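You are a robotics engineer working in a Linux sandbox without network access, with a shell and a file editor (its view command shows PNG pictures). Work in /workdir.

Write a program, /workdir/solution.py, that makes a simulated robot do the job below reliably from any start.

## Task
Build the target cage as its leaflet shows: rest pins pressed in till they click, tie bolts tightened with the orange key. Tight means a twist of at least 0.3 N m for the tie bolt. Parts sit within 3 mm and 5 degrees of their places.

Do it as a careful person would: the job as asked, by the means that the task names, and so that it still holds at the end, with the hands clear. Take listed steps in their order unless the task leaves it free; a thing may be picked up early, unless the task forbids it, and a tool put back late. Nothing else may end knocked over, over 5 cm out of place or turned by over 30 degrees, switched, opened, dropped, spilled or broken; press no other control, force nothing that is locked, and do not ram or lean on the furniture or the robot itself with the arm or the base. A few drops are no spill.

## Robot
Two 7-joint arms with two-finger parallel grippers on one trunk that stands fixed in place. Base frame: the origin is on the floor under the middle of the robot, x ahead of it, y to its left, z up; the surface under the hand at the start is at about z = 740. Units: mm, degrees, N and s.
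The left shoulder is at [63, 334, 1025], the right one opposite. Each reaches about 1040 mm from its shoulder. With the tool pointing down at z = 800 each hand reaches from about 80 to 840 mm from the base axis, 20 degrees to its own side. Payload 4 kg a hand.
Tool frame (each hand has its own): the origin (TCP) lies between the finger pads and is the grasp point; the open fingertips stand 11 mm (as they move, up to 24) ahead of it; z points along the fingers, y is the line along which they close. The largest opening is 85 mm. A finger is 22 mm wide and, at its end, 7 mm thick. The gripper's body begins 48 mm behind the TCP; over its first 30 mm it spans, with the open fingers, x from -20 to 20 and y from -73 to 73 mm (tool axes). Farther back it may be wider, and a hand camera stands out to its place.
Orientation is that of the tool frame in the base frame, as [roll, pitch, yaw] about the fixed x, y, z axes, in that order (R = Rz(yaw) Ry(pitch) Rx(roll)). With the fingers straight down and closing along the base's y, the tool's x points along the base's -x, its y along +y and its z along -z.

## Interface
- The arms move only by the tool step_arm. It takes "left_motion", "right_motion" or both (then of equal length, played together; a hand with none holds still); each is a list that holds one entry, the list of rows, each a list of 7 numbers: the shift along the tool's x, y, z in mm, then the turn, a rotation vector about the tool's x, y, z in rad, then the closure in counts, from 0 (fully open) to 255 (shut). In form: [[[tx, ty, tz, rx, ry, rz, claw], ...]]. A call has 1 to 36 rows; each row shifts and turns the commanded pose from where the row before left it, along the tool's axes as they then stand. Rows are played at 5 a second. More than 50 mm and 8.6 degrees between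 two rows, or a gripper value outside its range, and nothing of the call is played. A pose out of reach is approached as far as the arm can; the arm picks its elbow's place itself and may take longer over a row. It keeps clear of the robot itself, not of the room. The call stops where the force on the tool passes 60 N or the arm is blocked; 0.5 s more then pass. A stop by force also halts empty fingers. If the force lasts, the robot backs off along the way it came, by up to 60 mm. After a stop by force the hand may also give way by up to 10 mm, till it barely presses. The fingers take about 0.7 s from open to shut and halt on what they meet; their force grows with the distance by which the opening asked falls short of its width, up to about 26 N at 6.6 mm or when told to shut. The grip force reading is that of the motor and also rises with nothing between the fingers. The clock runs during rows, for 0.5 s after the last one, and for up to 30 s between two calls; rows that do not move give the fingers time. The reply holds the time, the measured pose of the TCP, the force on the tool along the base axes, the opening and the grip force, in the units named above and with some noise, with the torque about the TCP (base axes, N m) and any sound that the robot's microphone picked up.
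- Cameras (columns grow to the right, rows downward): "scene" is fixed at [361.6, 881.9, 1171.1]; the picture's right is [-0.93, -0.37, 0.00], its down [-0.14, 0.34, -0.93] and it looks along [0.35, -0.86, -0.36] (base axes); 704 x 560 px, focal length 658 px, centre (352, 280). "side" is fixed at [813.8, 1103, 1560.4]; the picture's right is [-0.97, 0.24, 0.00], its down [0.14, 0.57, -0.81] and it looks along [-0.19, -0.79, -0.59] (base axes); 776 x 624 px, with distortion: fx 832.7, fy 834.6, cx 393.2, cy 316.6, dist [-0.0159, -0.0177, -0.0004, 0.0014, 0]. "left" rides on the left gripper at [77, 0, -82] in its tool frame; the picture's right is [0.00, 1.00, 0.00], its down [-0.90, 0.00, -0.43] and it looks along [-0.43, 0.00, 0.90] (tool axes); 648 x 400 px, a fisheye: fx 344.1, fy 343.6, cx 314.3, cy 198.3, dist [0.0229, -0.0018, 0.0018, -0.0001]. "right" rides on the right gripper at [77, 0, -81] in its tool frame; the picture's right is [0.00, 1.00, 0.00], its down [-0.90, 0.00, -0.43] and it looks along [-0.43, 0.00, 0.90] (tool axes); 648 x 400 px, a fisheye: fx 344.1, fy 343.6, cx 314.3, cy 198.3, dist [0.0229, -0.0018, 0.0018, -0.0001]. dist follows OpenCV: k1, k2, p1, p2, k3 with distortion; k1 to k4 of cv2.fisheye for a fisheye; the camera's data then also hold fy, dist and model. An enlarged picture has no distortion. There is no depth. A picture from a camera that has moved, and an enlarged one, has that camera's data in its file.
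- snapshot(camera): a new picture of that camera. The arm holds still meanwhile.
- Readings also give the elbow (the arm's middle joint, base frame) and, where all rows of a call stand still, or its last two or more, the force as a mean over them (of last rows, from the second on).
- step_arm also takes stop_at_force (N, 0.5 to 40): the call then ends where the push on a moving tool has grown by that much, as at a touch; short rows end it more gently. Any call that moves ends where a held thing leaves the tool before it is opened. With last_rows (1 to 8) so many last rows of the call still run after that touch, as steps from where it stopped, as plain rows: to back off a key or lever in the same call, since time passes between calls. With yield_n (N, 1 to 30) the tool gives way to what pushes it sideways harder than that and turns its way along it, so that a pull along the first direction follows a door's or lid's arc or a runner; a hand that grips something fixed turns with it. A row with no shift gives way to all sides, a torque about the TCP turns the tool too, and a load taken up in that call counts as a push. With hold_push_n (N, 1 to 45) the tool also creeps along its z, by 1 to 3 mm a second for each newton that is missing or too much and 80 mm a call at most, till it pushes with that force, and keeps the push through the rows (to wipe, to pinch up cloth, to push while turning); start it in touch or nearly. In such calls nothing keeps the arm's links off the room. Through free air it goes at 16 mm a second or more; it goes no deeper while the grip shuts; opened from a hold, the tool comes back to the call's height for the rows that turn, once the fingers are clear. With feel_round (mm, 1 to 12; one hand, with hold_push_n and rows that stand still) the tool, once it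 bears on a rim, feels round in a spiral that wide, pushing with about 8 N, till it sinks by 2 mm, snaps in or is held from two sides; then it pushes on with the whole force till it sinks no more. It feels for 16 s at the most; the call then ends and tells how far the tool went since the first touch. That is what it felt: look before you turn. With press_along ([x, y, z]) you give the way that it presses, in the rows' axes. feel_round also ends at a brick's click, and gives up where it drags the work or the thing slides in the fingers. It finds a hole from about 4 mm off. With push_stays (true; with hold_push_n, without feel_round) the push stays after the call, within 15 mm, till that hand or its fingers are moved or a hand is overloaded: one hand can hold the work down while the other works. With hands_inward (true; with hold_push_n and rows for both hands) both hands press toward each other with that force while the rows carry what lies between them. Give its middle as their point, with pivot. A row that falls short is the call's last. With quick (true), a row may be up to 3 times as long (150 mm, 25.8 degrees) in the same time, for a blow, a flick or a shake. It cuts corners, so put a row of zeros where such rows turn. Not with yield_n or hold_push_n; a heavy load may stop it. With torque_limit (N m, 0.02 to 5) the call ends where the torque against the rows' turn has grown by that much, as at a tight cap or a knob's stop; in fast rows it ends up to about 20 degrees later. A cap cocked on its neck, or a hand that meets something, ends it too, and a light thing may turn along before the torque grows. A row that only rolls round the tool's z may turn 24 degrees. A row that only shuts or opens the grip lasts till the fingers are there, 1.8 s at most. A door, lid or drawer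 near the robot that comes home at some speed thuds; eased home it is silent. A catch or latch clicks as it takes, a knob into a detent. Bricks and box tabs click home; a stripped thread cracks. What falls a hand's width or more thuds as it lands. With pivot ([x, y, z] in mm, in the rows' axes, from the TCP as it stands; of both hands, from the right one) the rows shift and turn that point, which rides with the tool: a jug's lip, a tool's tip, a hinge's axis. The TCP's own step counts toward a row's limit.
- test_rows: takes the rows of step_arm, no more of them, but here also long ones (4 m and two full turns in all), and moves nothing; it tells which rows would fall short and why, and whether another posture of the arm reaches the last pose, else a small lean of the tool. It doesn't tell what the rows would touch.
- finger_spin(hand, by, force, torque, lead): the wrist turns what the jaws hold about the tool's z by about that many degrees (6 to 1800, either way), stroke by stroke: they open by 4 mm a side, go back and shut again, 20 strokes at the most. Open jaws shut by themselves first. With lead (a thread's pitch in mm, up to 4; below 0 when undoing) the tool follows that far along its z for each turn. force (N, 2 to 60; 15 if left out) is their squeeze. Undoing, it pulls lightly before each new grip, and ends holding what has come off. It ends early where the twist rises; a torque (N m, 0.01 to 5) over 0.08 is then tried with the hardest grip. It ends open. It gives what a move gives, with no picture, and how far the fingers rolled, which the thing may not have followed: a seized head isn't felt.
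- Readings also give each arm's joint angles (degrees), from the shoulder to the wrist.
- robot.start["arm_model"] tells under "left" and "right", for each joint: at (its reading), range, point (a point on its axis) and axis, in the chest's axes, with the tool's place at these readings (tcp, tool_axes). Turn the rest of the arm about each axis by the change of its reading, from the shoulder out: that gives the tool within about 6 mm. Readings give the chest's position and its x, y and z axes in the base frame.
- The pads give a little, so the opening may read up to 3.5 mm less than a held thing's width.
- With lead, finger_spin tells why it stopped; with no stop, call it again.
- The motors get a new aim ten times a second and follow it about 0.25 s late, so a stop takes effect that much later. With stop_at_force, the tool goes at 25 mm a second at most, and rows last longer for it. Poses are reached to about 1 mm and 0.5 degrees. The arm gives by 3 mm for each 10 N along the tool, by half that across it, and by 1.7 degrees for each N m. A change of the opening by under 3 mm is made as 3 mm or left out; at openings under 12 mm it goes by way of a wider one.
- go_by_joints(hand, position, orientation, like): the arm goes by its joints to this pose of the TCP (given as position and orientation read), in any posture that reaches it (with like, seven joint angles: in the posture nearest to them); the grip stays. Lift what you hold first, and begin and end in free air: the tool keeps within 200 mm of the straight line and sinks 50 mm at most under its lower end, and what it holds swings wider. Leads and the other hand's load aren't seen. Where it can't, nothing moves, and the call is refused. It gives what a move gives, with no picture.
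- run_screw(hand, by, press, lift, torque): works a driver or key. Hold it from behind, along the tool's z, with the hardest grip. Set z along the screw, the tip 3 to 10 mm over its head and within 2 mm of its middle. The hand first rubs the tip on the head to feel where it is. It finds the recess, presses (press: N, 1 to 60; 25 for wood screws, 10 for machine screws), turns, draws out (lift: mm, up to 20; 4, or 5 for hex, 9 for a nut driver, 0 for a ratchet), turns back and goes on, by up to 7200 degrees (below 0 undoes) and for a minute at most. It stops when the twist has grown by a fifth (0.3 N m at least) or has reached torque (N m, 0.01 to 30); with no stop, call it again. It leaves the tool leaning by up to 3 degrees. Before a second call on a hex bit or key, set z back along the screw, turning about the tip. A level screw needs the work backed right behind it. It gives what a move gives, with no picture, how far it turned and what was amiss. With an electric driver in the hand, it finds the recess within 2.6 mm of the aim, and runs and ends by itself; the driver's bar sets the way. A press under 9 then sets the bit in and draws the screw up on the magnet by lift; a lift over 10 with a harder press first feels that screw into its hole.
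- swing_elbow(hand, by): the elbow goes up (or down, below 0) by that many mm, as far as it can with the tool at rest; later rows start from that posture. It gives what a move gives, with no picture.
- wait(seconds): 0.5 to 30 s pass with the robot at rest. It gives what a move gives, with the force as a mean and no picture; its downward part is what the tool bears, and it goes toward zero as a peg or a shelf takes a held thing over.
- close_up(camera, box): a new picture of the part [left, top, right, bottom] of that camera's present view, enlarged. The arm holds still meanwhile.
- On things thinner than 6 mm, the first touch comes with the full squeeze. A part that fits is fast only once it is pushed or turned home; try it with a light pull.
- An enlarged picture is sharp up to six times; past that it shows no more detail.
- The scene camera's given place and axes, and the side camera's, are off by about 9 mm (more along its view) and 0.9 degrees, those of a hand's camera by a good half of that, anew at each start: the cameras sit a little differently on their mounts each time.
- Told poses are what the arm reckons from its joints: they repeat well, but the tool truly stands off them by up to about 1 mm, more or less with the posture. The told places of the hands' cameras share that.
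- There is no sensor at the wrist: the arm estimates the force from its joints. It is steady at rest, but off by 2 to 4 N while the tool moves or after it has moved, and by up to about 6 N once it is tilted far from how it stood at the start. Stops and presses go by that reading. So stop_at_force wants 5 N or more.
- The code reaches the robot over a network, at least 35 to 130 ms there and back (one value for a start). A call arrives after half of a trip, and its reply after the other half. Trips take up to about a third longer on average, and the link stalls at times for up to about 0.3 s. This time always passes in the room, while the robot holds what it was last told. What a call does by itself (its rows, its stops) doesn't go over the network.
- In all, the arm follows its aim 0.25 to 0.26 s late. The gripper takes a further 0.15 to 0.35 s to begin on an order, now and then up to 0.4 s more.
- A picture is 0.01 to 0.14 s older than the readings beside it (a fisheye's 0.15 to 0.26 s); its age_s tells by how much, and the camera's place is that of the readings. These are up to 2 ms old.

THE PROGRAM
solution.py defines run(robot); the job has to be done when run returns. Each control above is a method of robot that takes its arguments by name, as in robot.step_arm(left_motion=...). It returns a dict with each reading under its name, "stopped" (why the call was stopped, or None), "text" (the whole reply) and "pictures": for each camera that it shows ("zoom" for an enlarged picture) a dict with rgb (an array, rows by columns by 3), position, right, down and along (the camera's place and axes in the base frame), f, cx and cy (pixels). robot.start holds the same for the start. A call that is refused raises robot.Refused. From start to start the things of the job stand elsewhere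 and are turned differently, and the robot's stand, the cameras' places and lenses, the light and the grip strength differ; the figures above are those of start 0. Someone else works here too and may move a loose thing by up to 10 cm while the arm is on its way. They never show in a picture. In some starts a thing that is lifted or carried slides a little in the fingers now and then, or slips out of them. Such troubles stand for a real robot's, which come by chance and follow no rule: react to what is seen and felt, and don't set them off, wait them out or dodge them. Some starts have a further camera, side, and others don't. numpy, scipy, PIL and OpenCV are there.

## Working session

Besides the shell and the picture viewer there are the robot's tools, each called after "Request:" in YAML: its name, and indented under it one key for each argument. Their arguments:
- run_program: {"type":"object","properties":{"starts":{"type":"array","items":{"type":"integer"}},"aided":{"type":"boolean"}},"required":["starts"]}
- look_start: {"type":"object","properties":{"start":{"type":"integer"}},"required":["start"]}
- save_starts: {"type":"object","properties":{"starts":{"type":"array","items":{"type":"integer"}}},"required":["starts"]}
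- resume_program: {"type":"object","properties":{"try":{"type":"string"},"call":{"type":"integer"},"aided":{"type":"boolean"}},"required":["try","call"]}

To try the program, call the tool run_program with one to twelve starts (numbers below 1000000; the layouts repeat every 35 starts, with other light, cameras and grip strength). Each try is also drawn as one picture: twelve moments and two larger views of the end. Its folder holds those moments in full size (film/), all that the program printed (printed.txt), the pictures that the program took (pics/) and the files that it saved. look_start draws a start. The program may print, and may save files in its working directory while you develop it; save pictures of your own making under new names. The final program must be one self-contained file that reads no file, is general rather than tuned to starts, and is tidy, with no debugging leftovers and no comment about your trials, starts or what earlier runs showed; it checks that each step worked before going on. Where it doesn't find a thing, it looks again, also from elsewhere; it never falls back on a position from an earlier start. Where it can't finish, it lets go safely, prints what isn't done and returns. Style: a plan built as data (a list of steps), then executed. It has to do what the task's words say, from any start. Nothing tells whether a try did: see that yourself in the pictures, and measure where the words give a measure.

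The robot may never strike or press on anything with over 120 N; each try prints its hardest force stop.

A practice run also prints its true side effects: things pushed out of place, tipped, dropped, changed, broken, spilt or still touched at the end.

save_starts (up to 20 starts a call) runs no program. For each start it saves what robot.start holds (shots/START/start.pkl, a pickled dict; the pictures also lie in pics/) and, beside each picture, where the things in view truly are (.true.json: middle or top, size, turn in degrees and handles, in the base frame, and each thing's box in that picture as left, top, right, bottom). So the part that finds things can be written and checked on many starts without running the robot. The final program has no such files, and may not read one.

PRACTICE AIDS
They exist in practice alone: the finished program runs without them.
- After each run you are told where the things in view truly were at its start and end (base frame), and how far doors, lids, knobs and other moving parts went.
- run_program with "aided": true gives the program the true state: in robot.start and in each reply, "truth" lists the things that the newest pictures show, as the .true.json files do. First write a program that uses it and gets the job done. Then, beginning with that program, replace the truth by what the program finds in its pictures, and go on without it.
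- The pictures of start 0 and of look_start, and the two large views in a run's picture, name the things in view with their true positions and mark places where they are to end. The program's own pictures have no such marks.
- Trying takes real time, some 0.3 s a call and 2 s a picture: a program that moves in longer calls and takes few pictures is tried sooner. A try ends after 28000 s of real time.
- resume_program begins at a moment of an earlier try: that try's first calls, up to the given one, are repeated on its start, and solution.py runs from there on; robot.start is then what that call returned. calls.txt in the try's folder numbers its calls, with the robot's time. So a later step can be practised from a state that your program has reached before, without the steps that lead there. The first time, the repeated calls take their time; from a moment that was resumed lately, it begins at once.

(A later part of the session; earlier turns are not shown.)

```bash
cd /workdir; cat src/b_*.py; cat dev/mock.py; cat dev/mk.sh; cat dev/phys.py
```

```text
# ---------------------------------------------------------------- shapes of the things

GREY, WARM = 0, 1
DARK, LIGHT, EITHER = 1, -1, 0


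def circle(radius, sides=24):
    return radius * level(np.arange(sides) * 360.0 / sides)[:, :2]


def rectangle(half_x, half_y, corner=0.0):
    if not corner:
        return np.array([(half_x, half_y), (-half_x, half_y), (-half_x, -half_y), (half_x, -half_y)], float)
    centres = rectangle(half_x - corner, half_y - corner)
    return np.vstack([c + corner * level(90.0 * k + np.linspace(0, 90, 4))[:, :2] for k, c in enumerate(centres)])


class Shape:
    """Convex solids (they hide things and stand in the way) and the edges that a picture may show of them.

    An edge has a channel (GREY or WARM) and a tone: whether the thing is DARK or LIGHT in it beside what surrounds it.
    It is known by points at the given spacing, and the true edge may lie off them by the given play.
    It is of no use where the line of sight runs along it to within end_on degrees.
    """

    def __init__(self, spacing=1.5, play=0.35, end_on=14.0):
        self.spacing, self.play, self.end_on = spacing, play, end_on
        self.solids, self.rings, self.rows = [], [], []

    def edge(self, a, b, face_1, face_2, outward, channel, tone, outline_only, group):
        count = max(1, round(np.linalg.norm(b - a) / self.spacing))
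        for s in (np.arange(count) + 0.5) / count:
            self.rows.append(np.r_[a + s * (b - a), unit(b - a), face_1, face_2, outward, channel, tone, outline_only, group])

    def loft(self, sections, tone=None, channel=GREY, rims=(), centre=(0, 0), group=0):
        """A solid through the sections (z, outline); rims lists those whose edge shows even inside the outline."""
        rings = [np.c_[outline + centre, np.full(len(outline), z)] for z, outline in sections]
        self.solids.append(np.unique(np.round(ConvexHull(np.vstack(rings)).equations, 5), axis=0))
        self.rings.append(np.array(rings))
        if tone is None:
            return self
        sides = len(rings[0])
        faces = [np.tile(-UP, (sides, 1))]
        faces += [unit(np.cross(np.roll(a, -1, 0) - a, b - a)) for a, b in zip(rings, rings[1:])]
        faces += [np.tile(UP, (sides, 1))]
        for i, ring in enumerate(rings):
            for k in range(sides):
                a, b = faces[i][k], faces[i + 1][k]
                self.edge(ring[k], ring[(k + 1) % sides], a, b, unit(a + b), channel, tone, i not in rims, group + 1 + i)
                if i + 1 < len(rings):
                    a, b = faces[i + 1][k - 1], faces[i + 1][k]
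                    self.edge(ring[k], rings[i + 1][k], a, b, unit(a + b), channel, tone, True, group)
        return self

    def lathe(self, profile, tone=None, channel=GREY, rims=(), group=0):
        return self.loft([(z, circle(r)) for z, r in profile], tone, channel, rims, group=group)

    def block(self, half_x, half_y, low, high, centre=(0, 0)):
        return self.loft([(low, rectangle(half_x, half_y)), (high, rectangle(half_x, half_y))], centre=centre)

    def mark(self, centre, normal, outline, tone, channel=GREY, group=0):
        """A flat figure on a face: a hole, a dot, a stripe."""
        ring = carry(aligned(pose(centre), normal) if normal[2] > -0.99 else pose(centre) @ turn("x", 180),
                     np.c_[outline, np.zeros(len(outline))])
        for a, b in zip(ring, np.roll(ring, -1, 0)):
            self.edge(a, b, normal, normal, unit(np.cross(b - a, normal)), channel, tone, False, group)
        return self

    def done(self):
        rows = np.array(self.rows).reshape(-1, 19)
        self.point, self.tangent, self.face_1, self.face_2, self.outward = (rows[:, k:k + 3] for k in range(0, 15, 3))
        self.channel, self.tone, self.outline_only, self.group = rows[:, 15:].T.astype(int)
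        self.corners = [rings.reshape(-1, 3) for rings in self.rings]
        self.hull = np.vstack(self.corners)
        self.middles = np.array([corners.mean(0) for corners in self.corners])
        self.radii = np.array([np.linalg.norm(c - middle, axis=1).max() for c, middle in zip(self.corners, self.middles)])
        return self

    def add(self, other, T):
        """Takes in a finished shape at this pose."""
        for planes, rings in zip(other.solids, other.rings):
            self.solids.append(planes @ inverse(T))
            self.rings.append(carry(T, rings))
        vectors = [v @ T[:3, :3].T for v in (other.tangent, other.face_1, other.face_2, other.outward)]
        self.rows.extend(np.column_stack([carry(T, other.point), *vectors, other.channel, other.tone, other.outline_only,
                                          other.group]))
        return self

    @functools.lru_cache(None)
    def skin(self, spacing):
        """Points all over the solids' surfaces, their corners among them."""
        points = []
        for rings in self.rings:
            rings = np.array([np.broadcast_to(rings[0].mean(0), rings[0].shape), *rings,
                              np.broadcast_to(rings[-1].mean(0), rings[0].shape)])
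            for a, b in zip(rings, rings[1:]):
                for ring in np.linspace(a, b, 2 + int(np.linalg.norm(b - a, axis=1).max() / spacing)):
                    for p, q in zip(ring, np.roll(ring, -1, 0)):
                        points.append(np.linspace(p, q, 1 + int(np.linalg.norm(q - p) / spacing), endpoint=False))
        points = np.vstack(points)
        return np.vstack([self.hull, points[np.unique(np.round(points / spacing), axis=0, return_index=True)[1]]])


MARKS = 90
PLATE_THICKNESS, STAND_THICKNESS, RACK_THICKNESS = 14.0, 14.0, 30.0
CORNER_HOLES = [(-80.0, -36.0), (80.0, -36.0), (80.0, 36.0), (-80.0, 36.0)]
PIN_HOLES = [(-34.0, -12.0), (34.0, -12.0), (0.0, 16.0)]
STAND_HOLES = [(x, y) for x in (-87.0, -29.0, 29.0, 87.0) for y in (-29.0, 29.0)]
RACK_PINS = [(-70.0, -44.0), (-70.0, 0.0), (-70.0, 44.0)]
RACK_BOLTS = [(x, y) for x in (80.0, 140.0) for y in (-32.0, 32.0)]
RACK_DEPTH = 26.0
POST_BODY, SPIGOT, BAR_HEIGHT = 45.0, 7.0, 16.0
PIN_BODY, PIN_STEM = 33.0, 10.0
BOLT_HEAD, BOLT_WASHER, BOLT_LENGTH = 8.0, 9.8, 141.0
SHANK = [(-BOLT_LENGTH, 3.2), (0.8 - BOLT_LENGTH, 3.85), (-BOLT_WASHER, 3.85)]
KEY_LENGTH = 85.7
DOT = 3.15
DRAWING = pose((0, 0, 2)) @ turn("x", 60) @ pose((101, 50.3, 0))
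DRAWN_PINS = carry(DRAWING, [(0.62 * x, 0.62 * y, 0) for x, y in PIN_HOLES])


def plate_shape():
    """Origin in the middle of the top face, as with the stand."""
    shape = Shape().loft([(-PLATE_THICKNESS, rectangle(100, 55, 8)), (0, rectangle(100, 55, 8))])
    for hole in CORNER_HOLES:
        shape.mark((*hole, 0), UP, circle(7.5, 32), DARK, group=MARKS)
    for hole in PIN_HOLES:
        shape.mark((*hole, 0), UP, circle(4.42), DARK, group=MARKS)
    return shape.mark((0, -49, 0.1), UP, rectangle(50, 2.95), LIGHT, WARM).done()


def stand_shape():
    shape = Shape(3.0).loft([(-STAND_THICKNESS, rectangle(111, 52, 6)), (0, rectangle(111, 52, 6))])
    for hole in STAND_HOLES:
        shape.mark((*hole, 0), UP, circle(8.0), DARK, group=MARKS)
    return shape.done()


def rack_shape():
    """Origin on the top face, at the key's hole."""
    outline = rectangle(125, 60, 6) + (35, 0)
    shape = Shape(4.0).loft([(-RACK_THICKNESS, outline), (0, outline)], EITHER, rims=(1,))
    for hole, radius in [((0, 0), 4.1), *((h, 4.9) for h in RACK_PINS), *((h, 4.75) for h in RACK_BOLTS)]:
        shape.mark((*hole, 0), UP, circle(radius, 16), DARK, group=MARKS)
    return shape.done()


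def tray_shape():
    """Origin on the table under the middle; known by the edges of its rim."""
    half_x, half_y, height = 141, 121, 30
    shape = Shape(4.0, 1.0).loft([(0, rectangle(half_x, half_y, 12)), (height, rectangle(half_x, half_y, 12))], DARK)
    shape.solids, shape.rings = [], []
    for side in (1, -1):
        shape.block(half_x, 2, 0, height, (0, side * (half_y - 2))).block(2, half_y, 0, height, (side * (half_x - 2), 0))
    return shape.block(half_x, half_y, 0, 2).done()


def leaflet_shape():
    """Origin on the table under the middle of the lower edge, y toward the back; known by its view from above."""
    shape = Shape(3.0).loft([(0, rectangle(212, 80) + (0, 79.5)), (266, rectangle(212, 4) + (0, 157))])
    shape.mark(DRAWING[:3, 3], DRAWING[:3, 2], rectangle(62, 34, 5), DARK)
    shape.mark(DRAWING[:3, 3], DRAWING[:3, 2], rectangle(42, 15), LIGHT)
    for dot in DRAWN_PINS:
        shape.mark(dot, DRAWING[:3, 2], circle(4.7), LIGHT, WARM, MARKS)
    return shape.done()


def post_shape():
    """Origin in the middle, z along the post, x through a corner of the hexagon."""
    shoulder, end = POST_BODY / 2, POST_BODY / 2 + SPIGOT
    shape = Shape().loft([(0.4 - shoulder, circle(12.69, 6)), (shoulder - 0.4, circle(12.69, 6))], DARK)
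    shape.lathe([(shoulder - 0.4, 6.95), (end - 1.2, 6.95), (end, 5.75)], EITHER, rims=(1,), group=10)
    shape.lathe([(-end, 5.75), (1.2 - end, 6.95), (0.4 - shoulder, 6.95)], EITHER, rims=(1,), group=20)
    for k in range(6):
        normal = level(30.0 + 60 * k)
        shape.mark(normal * 11.2 - UP * 10 * (-1) ** k, normal, circle(DOT, 16), LIGHT, group=MARKS)
    for side in (1, -1):
        shape.mark(UP * side * (end - 1.0), UP * side, circle(4.3), DARK, group=MARKS + 1)
    return shape.done()


def bar_shape(half_span, dots):
    """Origin in the middle, x along the bar, z along its holes."""
    outline, half = rectangle(half_span + 13, 12, 3), BAR_HEIGHT / 2
    shape = Shape(2.0).loft([(-half, outline), (half, outline)], DARK)
    for x in dots:
        for normal, depth in ((UP, half + 0.3), (level(90.0), 12.2), (level(-90.0), 12.2)):
            shape.mark((x, 0, 0) + normal * depth, normal, circle(DOT, 16), LIGHT, group=MARKS)
    for x, side in itertools.product((-half_span, half_span), (1, -1)):
        shape.mark((x, 0, side * half), UP * side, circle(7.75), EITHER, group=30)
    return shape.done()


def pin_shape():
    """Origin on top of the red cap."""
    shape = Shape(0.7, 0.6).lathe([(-PIN_BODY, 6.9), (-11, 6.9)], EITHER)
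    shape.lathe([(-11, 7.25), (-3.5, 7.25), (-1, 6.0), (0, 3.5)], LIGHT, WARM, rims=(0,), group=MARKS)
    return shape.lathe([(-PIN_BODY - PIN_STEM, 3.0), (1 - PIN_BODY - PIN_STEM, 4.0), (-PIN_BODY, 4.0)], EITHER, group=10).done()


def bolt_shape(shank=DARK):
    """Origin on top of the head."""
    shape = Shape().lathe(SHANK, shank)
    shape.lathe([(-BOLT_WASHER, 10.45), (-BOLT_HEAD, 10.45)], DARK, group=MARKS)
    shape.lathe([(-BOLT_HEAD, 6.5), (-0.5, 6.5), (0, 6.0)], EITHER, group=20)
    return shape.mark((0, 0, 0), UP, circle(3.65), DARK, group=30).done()


def shank_shape():
    """Of a bolt that is seen from behind its head; the rim of the tip counts as its mark."""
    shape = Shape(0.6, 0.6, end_on=2.0).lathe([(0.8 - BOLT_LENGTH, 4.0), (-BOLT_LENGTH / 2, 3.9)], DARK, group=MARKS - 1)
    return shape.lathe(SHANK[1:]).lathe([(-BOLT_WASHER, 11.0), (0, 11.0)]).done()


def key_shape(shaft=EITHER):
    """Origin in the middle of the handle, x along it."""
    wide, narrow = rectangle(30, 8, 5), rectangle(27, 5, 2)
    shape = Shape().loft([(-10, narrow), (-7, wide), (7, wide), (10, narrow)], LIGHT, WARM, group=MARKS)
    return shape.loft([(-KEY_LENGTH, circle(3.46, 6)), (-10, circle(3.46, 6))], shaft).done()


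def shaft_shape():
    """Of the key as the hand's camera sees it; the rim of the tip counts as its mark."""
    shape = Shape(0.6).loft([(-KEY_LENGTH, circle(3.46, 6)), (12 - KEY_LENGTH, circle(3.46, 6))], EITHER, group=MARKS - 1)
    return shape.block(31, 8, -8, 10).done()


def finger_tip(opening):
    """How far the fingertips stand ahead of the TCP."""
    return np.sqrt(57.15 ** 2 - (opening / 2 - 4.7) ** 2) - 32.7


@functools.lru_cache(None)
def hand_shape(opening, closed=None):
    """The hand up to the wrist, in the tool frame; with closed, all that the fingers sweep between the two openings."""
    inner = opening if closed is None else closed
    y, shut, tip, back = opening / 2, inner / 2, finger_tip(inner), finger_tip(opening)
    shape = Shape()
    for side in (1, -1):
        def strip(half_x, low, high):
            return rectangle(half_x, (high - low) / 2) + (0, side * (high + low) / 2)
        shape.loft([(back - 38, strip(11, shut, y + 7)), (tip, strip(11, shut, y + 7))])
        shape.loft([(back - 38, strip(9, y + 7, y + 14)), (tip - 5, strip(9, y + 7, y + 14))])
        shape.loft([(-66, strip(20, 8, 64 + y / 4)), (back - 43, strip(15, shut - 1, y + 32)),
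                    (back - 35, strip(14, shut, y + 14))])
    shape.loft([(-108, rectangle(36, 62)), (-70, rectangle(21, 66 + y / 5)), (-48, rectangle(20, 20))])
    shape.loft([(-330, circle(47, 12)), (-105, circle(45, 12))])
    shape.block(24, 24, -120, -78, (79, 0)).block(13, 22, -140, -92, (-51, 0)).block(26, 47, -185, -138, (66, 0))
    return shape.done()
"""Planner mock: no vision, no physics."""
from rep import *
import rep,sys,time
class MockRobot:
    class Refused(Exception): pass
def _play(self,poses,opening=None,**k):
    self.asked_opening=self.asked_opening if opening is None else opening
    self.aim=poses[-1]; R=self.reading=dict(self.reading)
    R[self.name+'_position']=self.aim[:3,3]-self.offset; R[self.name+'_orientation']=Rotation.from_matrix(self.aim[:3,:3]).as_euler('xyz',degrees=True)
    R[self.name+'_joint angles']=[0,22,0,83,0,85,-self.side*wrap(tool_angles(self.aim)[0]-azimuth(self.aim[:3,3]-self.shoulder))]
    R[self.name+'_grip_width']=self.asked_opening if self.asked_opening else self.mock_width; R['stopped']=None
    return True
Arm.play=_play; Arm.can_follow=lambda s,p:True; Arm.swing_to=lambda s,g:s.play([g]); Arm.look=lambda s,p=None:None
class Mock(Fitter):
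    def study(s,arm,points,holder,without): return [None],np.eye(4) if holder is None else holder.pose
    def grasp(s,move):
        arm,thing=move.arm,move.thing
        s.go(arm,hover_over(thing.kind,thing.pose,move.take),move.opening); arm.mock_width=move.hold.grip.width
        arm.play([move.take],SHUT); arm.load,arm.held=thing,move.hold.held(thing.pose,move.take); s.focus=thing.pose[:3,3]
        s.note=f'{thing.kind.name} {arm.name[0]} {thing.pose[:2,3].round()} lean {off_plumb(thing.pose):.0f} tilt {move.hold.tilt:.0f} w {move.hold.grip.width:.0f}+{move.opening-move.hold.grip.width:.0f} cost {move.cost:.1f}'
        return True
    def lower(s,arm,tool,entry,clicks): arm.play([tool]); return True
    def inspect(s,arm,thing,local):
        thing.seated=thing.holder is s.bench.the(PLATE); s.n+=1
        if s.loud>1 or (s.loud and not thing.seated): print('   ',s.note,'->',thing.holder.kind.name if thing.holder else 'table',thing.pose[:2,3].round())
        s.costs.append(float(s.note.split()[-1]))
    def turn_key(s,arm,bolt):
        top=bolt.pose[:3,3]; tool=tool_pose((0,0,0),azimuth(top-arm.shoulder)); s.go(arm,shifted(tool,top+UP*14-carry(tool@arm.held,KEY_TIP))); bolt.tight=True
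        if s.loud>1: print('    tight',arm.name,key_strains(arm,top[None]))
    def slide_cage(s,goals):
        a=s.bench.the(PLATE).pose; Fitter.slide_cage(s,goals); d=(twist_between(a,s.bench.the(PLATE).pose)[[0,1,5]]*(1,1,57.3)).round().astype(int); s.slides.append(d.tolist())
        if s.loud: print('    slide',d,s.note)
rep.check_fixture=lambda *a:True
def mock(d,name='bench.pkl',loud=1,draw=None):
    d=sorted(glob.glob(f'/workdir/runs/{d}'))[0]
    if name=='first': name=min(glob.glob('ck*.pkl',root_dir=d),key=lambda f:int(f[2:-4]))
    m=restore(d+'/'+name,MockRobot(),Mock); m.loud,m.n,m.slides,m.costs,m.bad_takes=loud,0,[],[],[]; rep.DEBUG=None
    for a in m.arms: a.load=None; a.mock_width=20; a.rest=tool_pose(a.shoulder+(360,302*a.side,55),40*a.side); a.play([a.rest],85); a.held=np.eye(4)
    for t in m.bench.loose():
        sunk=m.bench.table-carry(t.pose,t.kind.shape.hull)[:,2].min()
        if t.holder is None and sunk>-3: t.pose=raised(t.pose,sunk)
    plan=make_plan(m); t=time.process_time(); res='ok'; slow=0
    try:
        while step:=next((s for s in plan if not s.is_done()),None):
            if not step.moves_left: raise Trouble('loops')
            step.moves_left-=1; t1=time.process_time(); step.advance(); slow=max(slow,time.process_time()-t1)
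    except Trouble as e: res=f'FAIL {step.title}: {e}'
    print(os.path.basename(d),res,'moves',m.n,'slides',m.slides,'worst %.1f'%max(m.costs,default=0),'cpu %.0f slowest %.0f'%(time.process_time()-t,slow),flush=True)
    return m
def plan_view(m,tools=(),sc=1.1):
    b=m.bench; c=m.home[:3,3]; im=np.full((int(560*sc),int(860*sc),3),255,np.uint8)
    px=lambda P:np.c_[(430-(P[:,1]-c[1]-50))*sc,(260-(P[:,0]-c[0]))*sc].astype(np.int32)
    cv2.polylines(im,[cv2.convexHull(px(np.vstack(b.ground)))],True,(200,255,200),1)
    for t in sorted(b.things,key=lambda t:t.pose[2,3]):
        for k in t.kind.shape.corners: cv2.polylines(im,[cv2.convexHull(px(carry(t.pose,k)))],True,(0,0,0) if t.kind.grips else (160,160,160),1)
    for T,w in tools:
        for k in hand_shape(round(w)).corners: cv2.polylines(im,[cv2.convexHull(px(carry(T,k)))],True,(0,0,255),1)
    return im
if __name__=='__main__':
    ims=[plan_view(mock(d,'first',loud=int(sys.argv[1])),sc=0.75) for d in sys.argv[2:]]
    mont(ims,'/workdir/v/a.png',3,.7)
#!/bin/bash
cd /workdir/dev; L=${1:-1}; shift
A=("$@"); [ ${#A[@]} = 0 ] && A=(019_start{42,24,3,1} 018_start0 020_start{2,5,6,9,12,15,17,18,20,28,33})
n=${#A[@]}; h=$(((n+1)/2))
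(python3 mock.py $L "${A[@]:0:h}" > /tmp/m1 2>&1 & python3 mock.py $L "${A[@]:h}" > /tmp/m2 2>&1; wait); cat /tmp/m1 /tmp/m2 | grep -v "^    slide\|^    key"
"""My own rough physics model of the bench, for dropping and shoving parts offline."""
from mock import *
import mujoco
DENS={'key':(1300,7800),'tie bolt':(7800,)*3}
def _q(T): return Rotation.from_matrix(T[:3,:3]).as_quat()[[3,0,1,2]]
def _s(a): return ' '.join('%.6g'%x for x in np.ravel(a))
def scene(bench,free,paddle=None):
    meshes,bodies={},''
    def geoms(name,shape,dens=None,extra=''):
        out=''
        for i,c in enumerate(shape.corners):
            n=f'{name}{i}'.replace(' ','_'); meshes[n]=f'<mesh name="{n}" vertex="{_s(c/1000)}"/>'
            out+=f'<geom type="mesh" mesh="{n}" density="{dens[i] if dens else 2700}" {extra}/>'
        return out
    for t in list(free)+[t for t in bench.things if t not in free]:
        T=t.pose; g=geoms(t.kind.name,t.kind.shape,DENS.get(t.kind.name))
        bodies+=f'<body pos="{_s(T[:3,3]/1000)}" quat="{_s(_q(T))}">{"<freejoint/>" if t in free else ""}{g}</body>'
    if paddle is not None: bodies+=f'<body mocap="true" pos="0 0 3">{geoms("hand",paddle)}</body>'
    xml=f'''<mujoco><option timestep="0.001" cone="elliptic"/><default><geom friction="0.5 0.002 0.00008" condim="6" solref="0.005 1"/></default>
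    <asset>{"".join(meshes.values())}</asset><worldbody><geom type="plane" size="3 3 1" pos="0 0 {bench.table/1000}"/>{bodies}</worldbody></mujoco>'''
    m=mujoco.MjModel.from_xml_string(xml); return m,mujoco.MjData(m)
def _T(d,k=0): q=d.qpos[7*k:7*k+7]; return pose(q[:3]*1000,Rotation.from_quat(q[[4,5,6,3]]).as_matrix())
def drop(bench,thing,vel,rng):
    m,d=scene(bench,[thing]); d.qvel[:3]=vel/1000; d.qvel[3:]=rng.normal(0,3,3)
    for k in range(40):
        mujoco.mj_step(m,d,100)
        if k>6 and np.abs(d.qvel).max()<0.02: break
    thing.pose=_T(d)
def shove(bench,thing,poses,opening):
    m,d=scene(bench,[thing],hand_shape(round(opening))); worst=0
    for a,b in zip(poses,poses[1:]):
        n=int(distance(a,b)/25*200)+1; tw=twist_between(a,b)
        for s in np.arange(n)/n:
            T=twisted(a,s*tw); d.mocap_pos[0]=T[:3,3]/1000; d.mocap_quat[0]=_q(T); mujoco.mj_step(m,d,5)
            f=np.zeros(6); tot=0
            for c in range(d.ncon):
                if m.nbody-1 in m.geom_bodyid[d.contact[c].geom]: mujoco.mj_contactForce(m,d,c,f); tot+=f[0]
            worst=0.9*worst+0.1*tot
            if worst>10: break
        if worst>10: break
    d.mocap_pos[0]=(0,0,3); mujoco.mj_step(m,d,800); thing.pose=_T(d); return worst>10
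```

```bash
cd /workdir; cat dev/ed.py; cat dev/t63.py; cat dev/t67.py; cat dev/t66.py; cat dev/t27.py; grep -h "load rest pin" runs/024_*/log.txt | cut -c1-190 | head -60
```

```text
def sub(f,a,b,n=1):
    f='/workdir/src/'+f.removesuffix('.py')+'.py' if '/' not in f else f
    s=open(f).read(); assert s.count(a)>=1,(f,a); open(f,'w').write(s.replace(a,b) if n==0 else s.replace(a,b,n))
def cut(f,a,b,new):
    f='/workdir/src/'+f.removesuffix('.py')+'.py' if '/' not in f else f
    s=open(f).read(); i=s.index(a); j=s.index(b,i) if b else len(s); open(f,'w').write(s[:i]+new+s[j:])
from phys import *
import collections,pickle
def case(f):
    m=restore(f,MockRobot(),Mock); m.loud,m.n,m.slides,m.costs,m.bad_takes=0,0,[],[],[]; rep.DEBUG=None
    th=m.bench.things[int(f[:-4].split('_')[-1])]
    for a in m.arms: a.load=None; a.play([a.rest],85); a.held=np.eye(4)
    return m,th
def places_for(m,th):
    if th.kind is KEY: return free_holes(m.bench,KEY)
    return m.places(next(k for k in range(len(m.seats)) if m.seats[k][0] is th.kind and not m.is_seated(k)))
def where(m,th):
    c=middle_of(th.kind,th.pose); q=carry(inverse(m.bench.the(PLATE).pose),c)
    return 'on plate' if abs(q[0])<100 and abs(q[1])<55 else 'off'
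if __name__=='__main__':
    fs=sorted(glob.glob('/tmp/drops/*.pkl')); i,n=int(sys.argv[1]),int(sys.argv[2]); out={}
    for f in fs[i::n]:
        m,th=case(f); t=time.process_time()
        takes=[w for w in ways_to_take(th.kind,th.pose)]
        try: r='ok' if m.move_toward(th,places_for(m,th)) else 'no way'
        except Trouble as e: r=str(e)
        if r!='ok':
            rel=m.bench.relief([th]); room=[w for w in takes if np.isfinite(room_cost(rel,w[1],w[0].grip.width,NARROW_PLAY))]
            reach=[w for w in room if any(np.isfinite(posture_costs(a,w[1][None],45)[0]) for a in m.usable)]
            r='no grip' if not takes else 'no room' if not room else 'no reach' if not reach else 'no onward'
        out[f]=(th.kind.name,r,where(m,th),time.process_time()-t)
    pickle.dump(out,open(f'/tmp/res{i}.pkl','wb'))
from t63 import *
R={}
for f in ('/tmp/res0.pkl','/tmp/res1.pkl'): R.update(pickle.load(open(f,'rb')))
fs=sorted(f for f,v in R.items() if v[1]!='ok'); i=int(sys.argv[1]); out={}
for f in fs[i::2]:
    m,th=case(f); t=time.process_time()
    try: r='ok' if m.move_toward(th,places_for(m,th)) else 'snatch' if next(snatches(m.bench,m.arm_costs(),th),None) else 'covered' if covers(m.bench,th) else 'no way'
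    except Trouble as e: r=str(e)
    out[f]=(th.kind.name,r,where(m,th),time.process_time()-t)
pickle.dump(out,open(f'/tmp/sec{i}.pkl','wb'))
from t63 import *
import random
def crop(m,th,label,tools=(),half=130,sc=1.25):
    b=m.bench; c=middle_of(th.kind,th.pose); n=int(2*half*sc); im=np.full((n,n,3),255,np.uint8)
    px=lambda P:np.c_[(half-(P[:,1]-c[1]))*sc,(half-(P[:,0]-c[0]))*sc].astype(np.int32)
    for t in sorted(b.things,key=lambda t:(t is th,t.pose[2,3])):
        for k in t.kind.shape.corners: cv2.polylines(im,[cv2.convexHull(px(carry(t.pose,k)))],True,(0,0,255) if t is th else (0,0,0) if t.kind.grips else (160,160,160),1+(t is th))
    for T,w in tools:
        for k in hand_shape(round(w)).corners[:6]: cv2.polylines(im,[cv2.convexHull(px(carry(T,k)))],True,(255,100,0),1)
    cv2.putText(im,label,(3,14),0,.45,(160,0,160),1); cv2.putText(im,'%.0f %.0f z%.0f lean %.0f'%(*c[:2],c[2]-b.table,lean(th.pose)),(3,n-6),0,.45,(160,0,160),1); cv2.rectangle(im,(0,0),(n-1,n-1),(0,0,0),1); return im
if __name__=='__main__':
    R={}
    for f in sys.argv[3:]: R.update(pickle.load(open(f,'rb')))
    fs=[f for f,v in R.items() if v[1] not in('ok','snatch') and v[0].split()[-1] in sys.argv[1].split(',')]; random.seed(0); random.shuffle(fs)
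    mont([crop(*case(f),os.path.basename(f)[:-4]+' '+R[f][1][:30]) for f in fs[:int(sys.argv[2])]],'/workdir/v/a.png',6,1)
from rep import *
import sys
from rep import _ST,_KINDS
ims=[]
for spec in sys.argv[3:]:
    name,ks=spec.split(':'); r=Run(name)
    fits={(n,k):(name,T) for n,k,name,T in _ST['fits'] if k!='holder'}
    for k in map(int,ks.split(',')):
        v=r.view(k)
        nm,T=next(f for (n,_),f in fits.items() if n==k)
        im=overlay(v,[(_KINDS[nm].shape,T)])
        cv2.putText(im,name[9:]+':'+str(k),(5,25),0,.8,(255,0,255),2); ims.append(cv2.resize(im,(648,648*im.shape[0]//im.shape[1])))
        print(k,nm,v.focal[0],T[:3,3].round(1),'lean %.1f'%lean(T),tool_angles(v.tool).round(0),v.arm.name)
mont(ims,'/workdir/v/a.png',int(sys.argv[1]),float(sys.argv[2]))
[ 340|  26|t171|c102|v27] load rest pin 1.0 93 [-0.01, 0.6, -0.02, -0.05, -0.19, -0.02]
[ 403|  28|t199|c125|v32] load rest pin 0.99 94 [0.09, 0.59, 0.05, -0.08, -0.07, -0.02]
[ 467|  29|t226|c148|v37] load rest pin 0.98 93 [-0.12, 0.59, -0.12, -0.06, -0.28, -0.02]
[ 424|  26|t211|c127|v30] load rest pin 0.99 67 [0.32, -0.16, 0.22, -0.12, -0.12, -0.04]
[ 488|  27|t238|c150|v35] load rest pin 0.96 61 [0.74, 0.21, 0.64, 0.03, 0.54, 0.01]
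[ 507|  27|t245|c156|v37] load rest pin 1.0 61 [0.13, -0.19, 0.17, 0.05, -0.43, 0.02]
[ 526|  27|t251|c162|v39] load rest pin 1.0 52 [0.04, -0.12, 0.01, -0.03, 0.03, -0.02]
[ 547|  27|t258|c168|v41] load rest pin 0.98 53 [-0.01, 0.07, 0.07, -0.02, -0.21, -0.01]
[ 564|  27|t264|c174|v43] load rest pin 0.86 43 [-0.04, 0.66, -0.03, 0.01, -0.02, 0.0]
[ 582|  27|t270|c180|v45] load rest pin 0.81 40 [-0.01, -0.53, 0.1, -0.03, -0.3, -0.02]
[ 601|  28|t276|c186|v47] load rest pin 0.98 53 [0.02, -0.12, -0.01, 0.11, -0.1, 0.05]
[ 619|  28|t282|c192|v49] load rest pin 1.0 54 [0.04, -0.13, 0.01, 0.07, -0.19, 0.03]
[ 636|  28|t288|c198|v51] load rest pin 0.96 52 [0.04, 0.0, 0.03, 0.03, -0.41, 0.02]
[ 655|  28|t294|c204|v53] load rest pin 0.98 51 [0.03, 0.13, 0.06, 0.01, -0.41, 0.0]
[ 686|  28|t304|c211|v55] load rest pin 0.97 48 [0.0, -0.02, 0.05, -0.01, -0.35, -0.0]
[ 775|  31|t344|c246|v64] load rest pin 1.0 70 [0.24, 0.01, 0.05, 0.03, 0.32, 0.02]
[ 846|  33|t373|c273|v70] load rest pin 1.0 101 [0.37, -0.18, 0.38, -0.12, -0.1, -0.05]
[ 866|  33|t380|c279|v72] load rest pin 0.99 99 [0.02, 0.11, 0.1, -0.03, 0.37, -0.01]
[ 888|  33|t386|c285|v74] load rest pin 1.0 68 [-0.09, -0.04, 0.01, 0.01, 0.41, 0.0]
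[ 911|  33|t393|c291|v76] load rest pin 1.0 68 [-0.11, -0.01, -0.02, 0.01, 0.49, 0.0]
[ 931|  34|t400|c297|v78] load rest pin 0.86 54 [-0.1, -0.12, -0.06, -0.03, 0.03, -0.01]
[ 949|  34|t406|c303|v80] load rest pin 0.89 89 [-0.08, 0.07, -0.04, -0.11, -0.01, -0.04]
[ 970|  34|t412|c309|v82] load rest pin 1.0 67 [-0.04, 0.12, 0.02, 0.06, 0.45, 0.02]
[ 992|  34|t418|c315|v84] load rest pin 1.0 73 [-0.07, 0.11, -0.06, -0.03, 0.38, -0.01]
[1013|  34|t425|c321|v86] load rest pin 0.99 73 [-0.06, -0.07, 0.06, 0.05, -0.45, 0.02]
[1032|  34|t431|c327|v88] load rest pin 0.97 71 [-0.03, 0.0, 0.07, 0.05, -0.25, 0.02]
[1058|  35|t440|c334|v90] load rest pin 0.98 71 [-0.02, -0.01, 0.06, 0.13, -0.35, 0.04]
[1149|  37|t476|c368|v99] load rest pin 1.0 70 [0.06, 0.02, -0.08, 0.05, 0.21, 0.03]
[ 355|  23|t173|c107|v27] load rest pin 1.0 110 [0.14, -0.22, -0.02, 0.09, 0.01, 0.02]
[ 415|  24|t199|c130|v32] load rest pin 1.0 102 [0.21, -0.22, 0.06, 0.04, 0.01, 0.01]
[ 475|  24|t224|c153|v37] load rest pin 0.99 85 [-0.18, -0.4, -0.31, -0.14, 0.03, -0.04]
[ 352|  23|t185|c108|v27] load rest pin 0.98 117 [-0.11, -0.08, -0.15, -0.17, -0.05, -0.03]
[ 414|  24|t211|c131|v32] load rest pin 1.0 118 [-0.13, -0.02, -0.15, -0.19, -0.07, -0.04]
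[ 472|  25|t235|c154|v37] load rest pin 1.0 85 [-0.14, 0.39, -0.3, 0.12, -0.02, 0.02]
[ 368|  23|t187|c109|v27] load rest pin 0.99 97 [-0.07, 0.4, -0.2, -0.03, -0.06, -0.01]
[ 428|  23|t212|c132|v32] load rest pin 0.96 93 [-0.09, 0.61, -0.24, 0.15, 0.0, 0.03]
[ 495|  24|t238|c155|v37] load rest pin 0.99 103 [-0.08, 0.43, -0.14, -0.02, -0.2, -0.01]
[ 388|  41|t202|c107|v27] load rest pin 0.99 118 [-0.13, 0.26, -0.09, 0.12, -0.12, 0.03]
[ 451|  41|t229|c130|v32] load rest pin 1.0 73 [0.03, -0.13, -0.16, 0.06, -0.03, 0.02]
[ 597|  55|t301|c177|v42] load rest pin 0.85 97 [0.15, -0.01, 0.17, 0.03, 0.22, 0.07]
[ 617|  55|t307|c183|v44] load rest pin 0.84 96 [0.02, -0.01, 0.06, 0.03, 0.09, 0.07]
[ 636|  55|t313|c189|v46] load rest pin 0.86 98 [0.01, 0.02, 0.03, 0.03, 0.01, 0.07]
[ 655|  56|t319|c195|v48] load rest pin 0.86 98 [0.04, 0.03, 0.04, 0.03, 0.07, 0.07]
[ 671|  56|t325|c201|v50] load rest pin 0.84 95 [0.02, 0.02, 0.01, 0.03, 0.03, 0.07]
[ 688|  56|t331|c207|v52] load rest pin 0.84 95 [0.01, 0.0, 0.0, 0.03, -0.05, 0.08]
[ 705|  56|t337|c213|v54] load rest pin 0.9 91 [0.02, -0.14, -0.0, 0.02, 0.07, 0.04]
[ 722|  56|t343|c219|v56] load rest pin 0.91 107 [0.02, 0.12, 0.02, 0.03, 0.12, 0.07]
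[ 406|  25|t213|c123|v30] load rest pin 1.0 64 [0.15, 0.23, 0.01, 0.05, 0.24, 0.03]
[ 467|  26|t240|c146|v35] load rest pin 0.82 63 [0.21, 0.35, 0.29, 0.08, -0.03, 0.02]
[ 485|  27|t247|c152|v37] load rest pin 0.85 70 [0.02, 0.44, 0.02, 0.06, 0.09, 0.01]
[ 504|  27|t253|c158|v39] load rest pin 0.82 66 [0.01, 0.23, -0.0, 0.06, 0.1, 0.02]
[ 522|  27|t260|c164|v41] load rest pin 0.8 60 [-0.06, -0.64, 0.04, 0.06, 0.05, 0.02]
[ 541|  27|t266|c170|v43] load rest pin 0.84 71 [0.03, 0.44, 0.02, 0.07, 0.18, 0.02]
[ 561|  27|t273|c176|v45] load rest pin 0.75 59 [-0.02, 0.21, -0.02, 0.07, 0.01, 0.02]
[ 583|  29|t279|c182|v47] load rest pin 0.0 0 [-0.0, 0.0, 0.0, -0.0, 0.0, 0.0]
[ 678|  37|t327|c218|v54] load rest pin 1.0 61 [0.11, 0.19, -0.03, -0.01, 0.34, -0.01]
[ 760|  38|t366|c243|v59] load rest pin 0.84 91 [0.11, 0.08, 0.01, 0.0, 0.12, -0.0]
[ 371|  28|t190|c107|v27] load rest pin 1.0 73 [0.62, 0.05, 0.54, -0.03, -0.03, -0.01]
[ 433|  29|t216|c130|v32] load rest pin 0.97 106 [0.17, 0.09, 0.03, -0.02, -0.08, -0.0]
[ 502|  30|t243|c153|v37] load rest pin 0.98 70 [0.22, 0.14, 0.08, -0.0, 0.26, 0.0]
```

```bash
cd /workdir; for s in 11 22 21; do echo == $s; grep -h "take rest pin\|load rest pin\|lower 1[0-9]\.\|lower 10\|TROUBLE\|grip 1" runs/024_start$s/log.txt | cut -c11-150 | head -24; done; sed -n 1,200p src/c_vision.py | grep -n "def \|class "
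```

```text
== 11
|t200|c120|v29] take rest pin left 20.0 0.9 88 [-0.54, 1.03, 0.04, -0.24, 0.09, 0.41]
|t206|c123|v29] grip 14.5 [0.17, 0.05, 1.01]
|t211|c127|v30] load rest pin 0.99 67 [0.32, -0.16, 0.22, -0.12, -0.12, -0.04]
|t219|c134|v31] lower 10.0 6.75 1.65 [1.0, -0.66] [2.3, -0.9, -0.7] snap
|t226|c143|v34] take rest pin left 25.0 0.82 63 [-0.66, 1.36, 1.38, -3.85, -0.7, 0.88]
|t232|c146|v34] grip 14.7 [-0.37, 0.55, 1.22]
|t238|c150|v35] load rest pin 0.96 61 [0.74, 0.21, 0.64, 0.03, 0.54, 0.01]
|t242|c153|v36] lower 10.0 7.88 7.88 [0.37, -0.08] [1.2, 0.5, -1.3] 
|t245|c156|v37] load rest pin 1.0 61 [0.13, -0.19, 0.17, 0.05, -0.43, 0.02]
|t248|c159|v38] lower 10.0 8.31 8.31 [0.27, -0.2] [1.2, 0.8, -0.1] 
|t251|c162|v39] load rest pin 1.0 52 [0.04, -0.12, 0.01, -0.03, 0.03, -0.02]
|t255|c165|v40] lower 10.0 8.31 8.31 [0.3, 0.12] [1.1, 1.0, 0.5] 
|t258|c168|v41] load rest pin 0.98 53 [-0.01, 0.07, 0.07, -0.02, -0.21, -0.01]
|t262|c171|v42] lower 10.0 12.93 12.93 [-0.53, -0.56] [0.2, 1.3, -1.1] 
|t264|c174|v43] load rest pin 0.86 43 [-0.04, 0.66, -0.03, 0.01, -0.02, 0.0]
|t267|c177|v44] lower 10.0 12.73 12.73 [0.36, -0.28] [0.1, 1.0, 0.2] 
|t270|c180|v45] load rest pin 0.81 40 [-0.01, -0.53, 0.1, -0.03, -0.3, -0.02]
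|t274|c183|v46] lower 10.0 7.86 7.86 [-0.18, 0.71] [1.2, 1.2, -0.6] 
|t276|c186|v47] load rest pin 0.98 53 [0.02, -0.12, -0.01, 0.11, -0.1, 0.05]
|t280|c189|v48] lower 10.0 12.94 12.94 [0.65, 0.01] [0.0, 1.8, -0.5] 
|t282|c192|v49] load rest pin 1.0 54 [0.04, -0.13, 0.01, 0.07, -0.19, 0.03]
|t286|c195|v50] lower 10.0 12.77 12.77 [0.01, 0.57] [0.3, 1.7, -1.1] 
|t288|c198|v51] load rest pin 0.96 52 [0.04, 0.0, 0.03, 0.03, -0.41, 0.02]
|t292|c201|v52] lower 10.0 12.61 12.61 [0.59, -0.55] [-0.3, 0.6, -1.3] 
== 22
|t202|c116|v29] take rest pin left 25.0 0.83 39 [0.13, -0.87, 0.02, -0.02, -0.31, -0.02]
|t208|c119|v29] grip 14.9 [0.25, 0.18, -0.32]
|t213|c123|v30] load rest pin 1.0 64 [0.15, 0.23, 0.01, 0.05, 0.24, 0.03]
|t222|c130|v31] lower 10.0 5.58 0.08 [0.76, -0.33] [3.9, 3.8, -3.7] snap
|t229|c139|v34] take rest pin left 25.0 0.76 73 [0.1, 0.61, -0.33, -10.52, -1.36, 0.77]
|t235|c142|v34] grip 14.3 [0.4, 0.04, -0.04]
|t240|c146|v35] load rest pin 0.82 63 [0.21, 0.35, 0.29, 0.08, -0.03, 0.02]
|t244|c149|v36] lower 10.0 9.36 9.36 [0.07, -0.13] [0.4, 1.6, -2.4] 
|t247|c152|v37] load rest pin 0.85 70 [0.02, 0.44, 0.02, 0.06, 0.09, 0.01]
|t251|c155|v38] lower 10.0 9.45 9.45 [0.38, -0.39] [1.0, 1.3, -0.8] 
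|t253|c158|v39] load rest pin 0.82 66 [0.01, 0.23, -0.0, 0.06, 0.1, 0.02]
|t257|c161|v40] lower 10.0 9.51 9.51 [0.18, -0.85] [0.1, 1.3, 0.5] 
|t260|c164|v41] load rest pin 0.8 60 [-0.06, -0.64, 0.04, 0.06, 0.05, 0.02]
|t264|c167|v42] lower 10.0 9.37 9.37 [0.36, -0.42] [1.6, 2.1, -0.1] 
|t266|c170|v43] load rest pin 0.84 71 [0.03, 0.44, 0.02, 0.07, 0.18, 0.02]
|t270|c173|v44] lower 10.0 9.51 9.51 [0.59, -0.91] [0.4, 2.9, 0.1] 
|t273|c176|v45] load rest pin 0.75 59 [-0.02, 0.21, -0.02, 0.07, 0.01, 0.02]
|t277|c179|v46] lower 10.0 9.56 9.56 [0.14, -0.59] [-0.1, 2.5, -2.3] 
|t279|c182|v47] load rest pin 0.0 0 [-0.0, 0.0, 0.0, -0.0, 0.0, 0.0]
|t293|c193|v48] lower 10.0 -3.33 -10.33 [0.07, -0.63] [0.4, 2.4, -0.7] 
|t293|c193|v48] TROUBLE the rest pin has left the fingers
|t316|c211|v53] take rest pin left 25.0 0.93 48 [-0.97, -0.27, 0.04, -0.25, -0.28, 0.0]
|t322|c214|v53] grip 14.9 [-0.57, 0.57, -0.24]
|t327|c218|v54] load rest pin 1.0 61 [0.11, 0.19, -0.03, -0.01, 0.34, -0.01]
== 21
|t192|c100|v26] take rest pin left 15.0 0.93 103 [-0.3, 0.32, 0.06, 0.12, -0.12, -0.67]
|t198|c103|v26] grip 14.8 [-0.24, -0.38, 0.16]
|t202|c107|v27] load rest pin 0.99 118 [-0.13, 0.26, -0.09, 0.12, -0.12, 0.03]
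|t211|c114|v28] lower 10.0 5.08 -0.12 [0.64, -0.48] [1.8, -1.1, -1.8] snap
|t218|c123|v31] take rest pin left 20.0 0.96 103 [-0.53, 0.01, 0.06, 0.01, -0.12, -0.44]
|t224|c126|v31] grip 14.5 [0.6, 0.07, 0.52]
|t229|c130|v32] load rest pin 1.0 73 [0.03, -0.13, -0.16, 0.06, -0.03, 0.02]
|t238|c137|v33] lower 10.0 5.11 -0.29 [0.0, 0.18] [2.7, -0.4, 0.0] snap
|t245|c146|v36] take rest pin left 25.0 0.9 52 [-0.47, 0.67, 0.05, -0.43, -0.37, -0.1]
|t251|c149|v36] grip 14.5 [0.45, -0.21, -0.24]
|t255|c152|v36] TROUBLE the left arm did not get through: stopped in row 11 (left hand): the held thing left the tool; the commanded pose is
|t289|c170|v41] take rest pin left -25.0 0.86 113 [-0.72, 0.21, 0.04, 0.05, -0.04, 5.65]
|t294|c173|v41] grip 14.8 [0.17, 0.48, -0.33]
|t301|c177|v42] load rest pin 0.85 97 [0.15, -0.01, 0.17, 0.03, 0.22, 0.07]
|t304|c180|v43] lower 10.0 11.72 11.72 [-0.1, -0.2] [-0.9, -1.2, -1.0] 
|t307|c183|v44] load rest pin 0.84 96 [0.02, -0.01, 0.06, 0.03, 0.09, 0.07]
|t310|c186|v45] lower 10.0 11.52 11.52 [0.68, -0.24] [-0.8, -0.7, 0.2] 
|t313|c189|v46] load rest pin 0.86 98 [0.01, 0.02, 0.03, 0.03, 0.01, 0.07]
|t316|c192|v47] lower 10.0 11.85 11.85 [0.67, 0.06] [-0.7, -1.4, 0.2] 
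|t319|c195|v48] load rest pin 0.86 98 [0.04, 0.03, 0.04, 0.03, 0.07, 0.07]
|t322|c198|v49] lower 10.0 11.22 11.22 [0.27, 0.2] [-1.7, -0.7, -0.2] 
|t325|c201|v50] load rest pin 0.84 95 [0.02, 0.02, 0.01, 0.03, 0.03, 0.07]
|t328|c204|v51] lower 10.0 11.5 11.5 [-0.03, -0.26] [-0.4, -1.1, -0.9] 
|t331|c207|v52] load rest pin 0.84 95 [0.01, 0.0, 0.0, 0.03, -0.05, 0.08]
3:def told_pose(picture):
8:class View:
11:    def __init__(self, picture, camera=None, screens=()):
22:    def cues(self):
30:    def silhouettes(self):
33:    def open_pixels(self, screens=()):
45:    def eye(self):
48:    def project(self, points):
56:    def rays(self, pixels):
65:    def on_level(self, pixels, z):
69:    def inside(self, pixels, margin=0.0):
73:def sample(image, pixels):
81:def passes_near(shape, T, eye, points, margin):
89:def hidden(shape, T, eye, points, margin):
106:def visible_edges(shape, T, view, screens):
126:class Matches:
135:def match_edges(shape, T, view, index, reach, rough=False):
166:def misfit(shape, T, matches):
174:class Fit:
183:    def merit(self):
187:    def weight(self):
192:def known_to(shifts, turns, axes=np.eye(3)):
198:def spread(side, height, tilt, spin):
```

```bash
cd /workdir; sed -n '/^class Fit/,/^def seat_camera/p' src/c_vision.py | head -150; sed -n '/^def hidden/,/^class\|^def [a-gi-z]/p' src/c_vision.py
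```

```text
class Fit:
    pose: np.ndarray
    support: float = 0.0
    mark_support: float = 0.0
    count: int = 0      # edge points that were found
    shown: int = 0      # those that should be
    information: np.ndarray = field(default_factory=lambda: np.zeros((6, 6)))

    @property
    def merit(self):
        """From 0 to 1: how well the pictures bear the pose out."""
        return (2 * self.support + self.mark_support) / 3 * min(1.0, self.count / 40)

    def weight(self):
        """By which to rank fits to the same pictures."""
        return self.merit * self.count


def known_to(shifts, turns, axes=np.eye(3)):
    """The information matrix of a pose that is known to these mm along, and degrees about, the given axes."""
    frame = np.kron(np.eye(2), axes)
    return frame @ np.diag(1 / np.r_[shifts, np.radians(turns)] ** 2) @ frame.T


def spread(side, height, tilt, spin):
    return known_to((side, side, height), (tilt, tilt, spin))


def fit_shape(shape, guess, views, prior, reach, screens=(), rough=False):
    """Moves the shape till its edges lie on the pictures' edges; prior ties it to the guess.

    A rough fit heeds only the outline of what is dark or warm, and so finds its way from farther off.
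    """
    T, result = guess, Fit(guess)
    finest = max(3.0 if rough else shape.play, 1.2 * np.mean([np.linalg.norm(v.eye - T[:3, 3]) / v.focal[0] for v in views]))
    rounds = max(1, int(np.ceil(np.log(max(reach / finest, 1)) / np.log(1.6))))
    outline = carry(T, shape.point[::max(1, len(shape.point) // 80)])
    blocking = [[body for body in [*screens, *view.screens] if passes_near(*body, view.eye, outline, 15).any()] for view in views]
    for width in np.r_[[reach] * (1 + rough), np.geomspace(max(reach, finest), finest, rounds + 1)]:
        indices = [visible_edges(shape, T, view, bodies) for view, bodies in zip(views, blocking)]
        if rough:
            indices = [index[shape.outline_only[index] * shape.tone[index] != 0] for index in indices]
        found = [match_edges(shape, T, view, index, width, rough) for view, index in zip(views, indices) if len(index) > 5]
        if not found:
            return Fit(guess)
        for _ in range(3):
            errors, rates = (np.concatenate(a) for a in zip(*(misfit(shape, T, m) for m in found)))
            weights = np.concatenate([m.found * np.where(shape.tone[m.index] == EITHER, 0.4, 1.0) for m in found])
            weights = weights / (1 + (errors / (0.4 * width)) ** 2) ** 2 / max(width, finest) ** 2
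            weights *= min(1.0, INDEPENDENT_POINTS * len(found) / len(weights))
            information = rates.T @ (rates * weights[:, None])
            pull = rates.T @ (errors * weights) + prior @ twist_between(guess, T)
            T = twisted(T, -np.linalg.solve(information + prior, pull))
        good = np.concatenate([m.found for m in found]) & (np.abs(errors) < finest)
        marks = np.concatenate([shape.group[m.index] >= MARKS for m in found])
        mark_support = good[marks].mean() if marks.sum() > 8 else good.mean()
        result = Fit(T, good.mean(), mark_support, int(good.sum()), len(good), information)
    return result


def fit_apart(shape, guess, views, prior, reach, screens):
    """As fit_shape, but view by view, since no two views agree to a hair; the results are then joined."""
    fits = [fit_shape(shape, guess, [view], prior, reach, screens) for view in views]
    doubt, information, pull = np.linalg.inv(spread(0.8, 0.8, 0.5, 0.5)), np.zeros((6, 6)), np.zeros(6)
    for fit in fits:
        trust = np.linalg.inv(np.eye(6) + fit.information @ doubt) * fit.merit ** 2
        information += trust @ fit.information
        pull += trust @ (fit.information + prior) @ twist_between(guess, fit.pose)
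    supports = np.average([(fit.support, fit.mark_support) for fit in fits], 0, [fit.shown + 1e-6 for fit in fits])
    counts = np.sum([(fit.count, fit.shown) for fit in fits], 0)
    return Fit(twisted(guess, np.linalg.solve(information + prior, pull)), *supports, *counts)


def seat_camera(sightings, mounting):
def hidden(shape, T, eye, points, margin):
    """Which points the shape, grown by margin, hides from the eye; a solid that houses the eye hides nothing."""
    result = np.zeros(len(points), bool)
    start, steps = carry(inverse(T), eye), (points - eye) @ T[:3, :3]
    lengths = np.linalg.norm(steps, axis=1)
    for planes, near in zip(shape.solids, passes_near(shape, T, eye, points, 3)):
        near = np.flatnonzero(near & ~result)
        depth = margin - planes[:, 3] - planes[:, :3] @ start
        if len(near) and depth.min() < 0:
            rate = steps[near] @ planes[:, :3].T
            cut = depth / np.where(np.abs(rate) < 1e-9, 1e-9, rate)
            enter = np.where(rate < -1e-9, cut, 0).max(1)
            leave = np.where(rate < -1e-9, 1, cut).min(1)
            result[near] = enter < np.minimum(leave, 1 - max(margin, 0) * 3 / lengths[near])
    return result


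def visible_edges(shape, T, view, screens):
```

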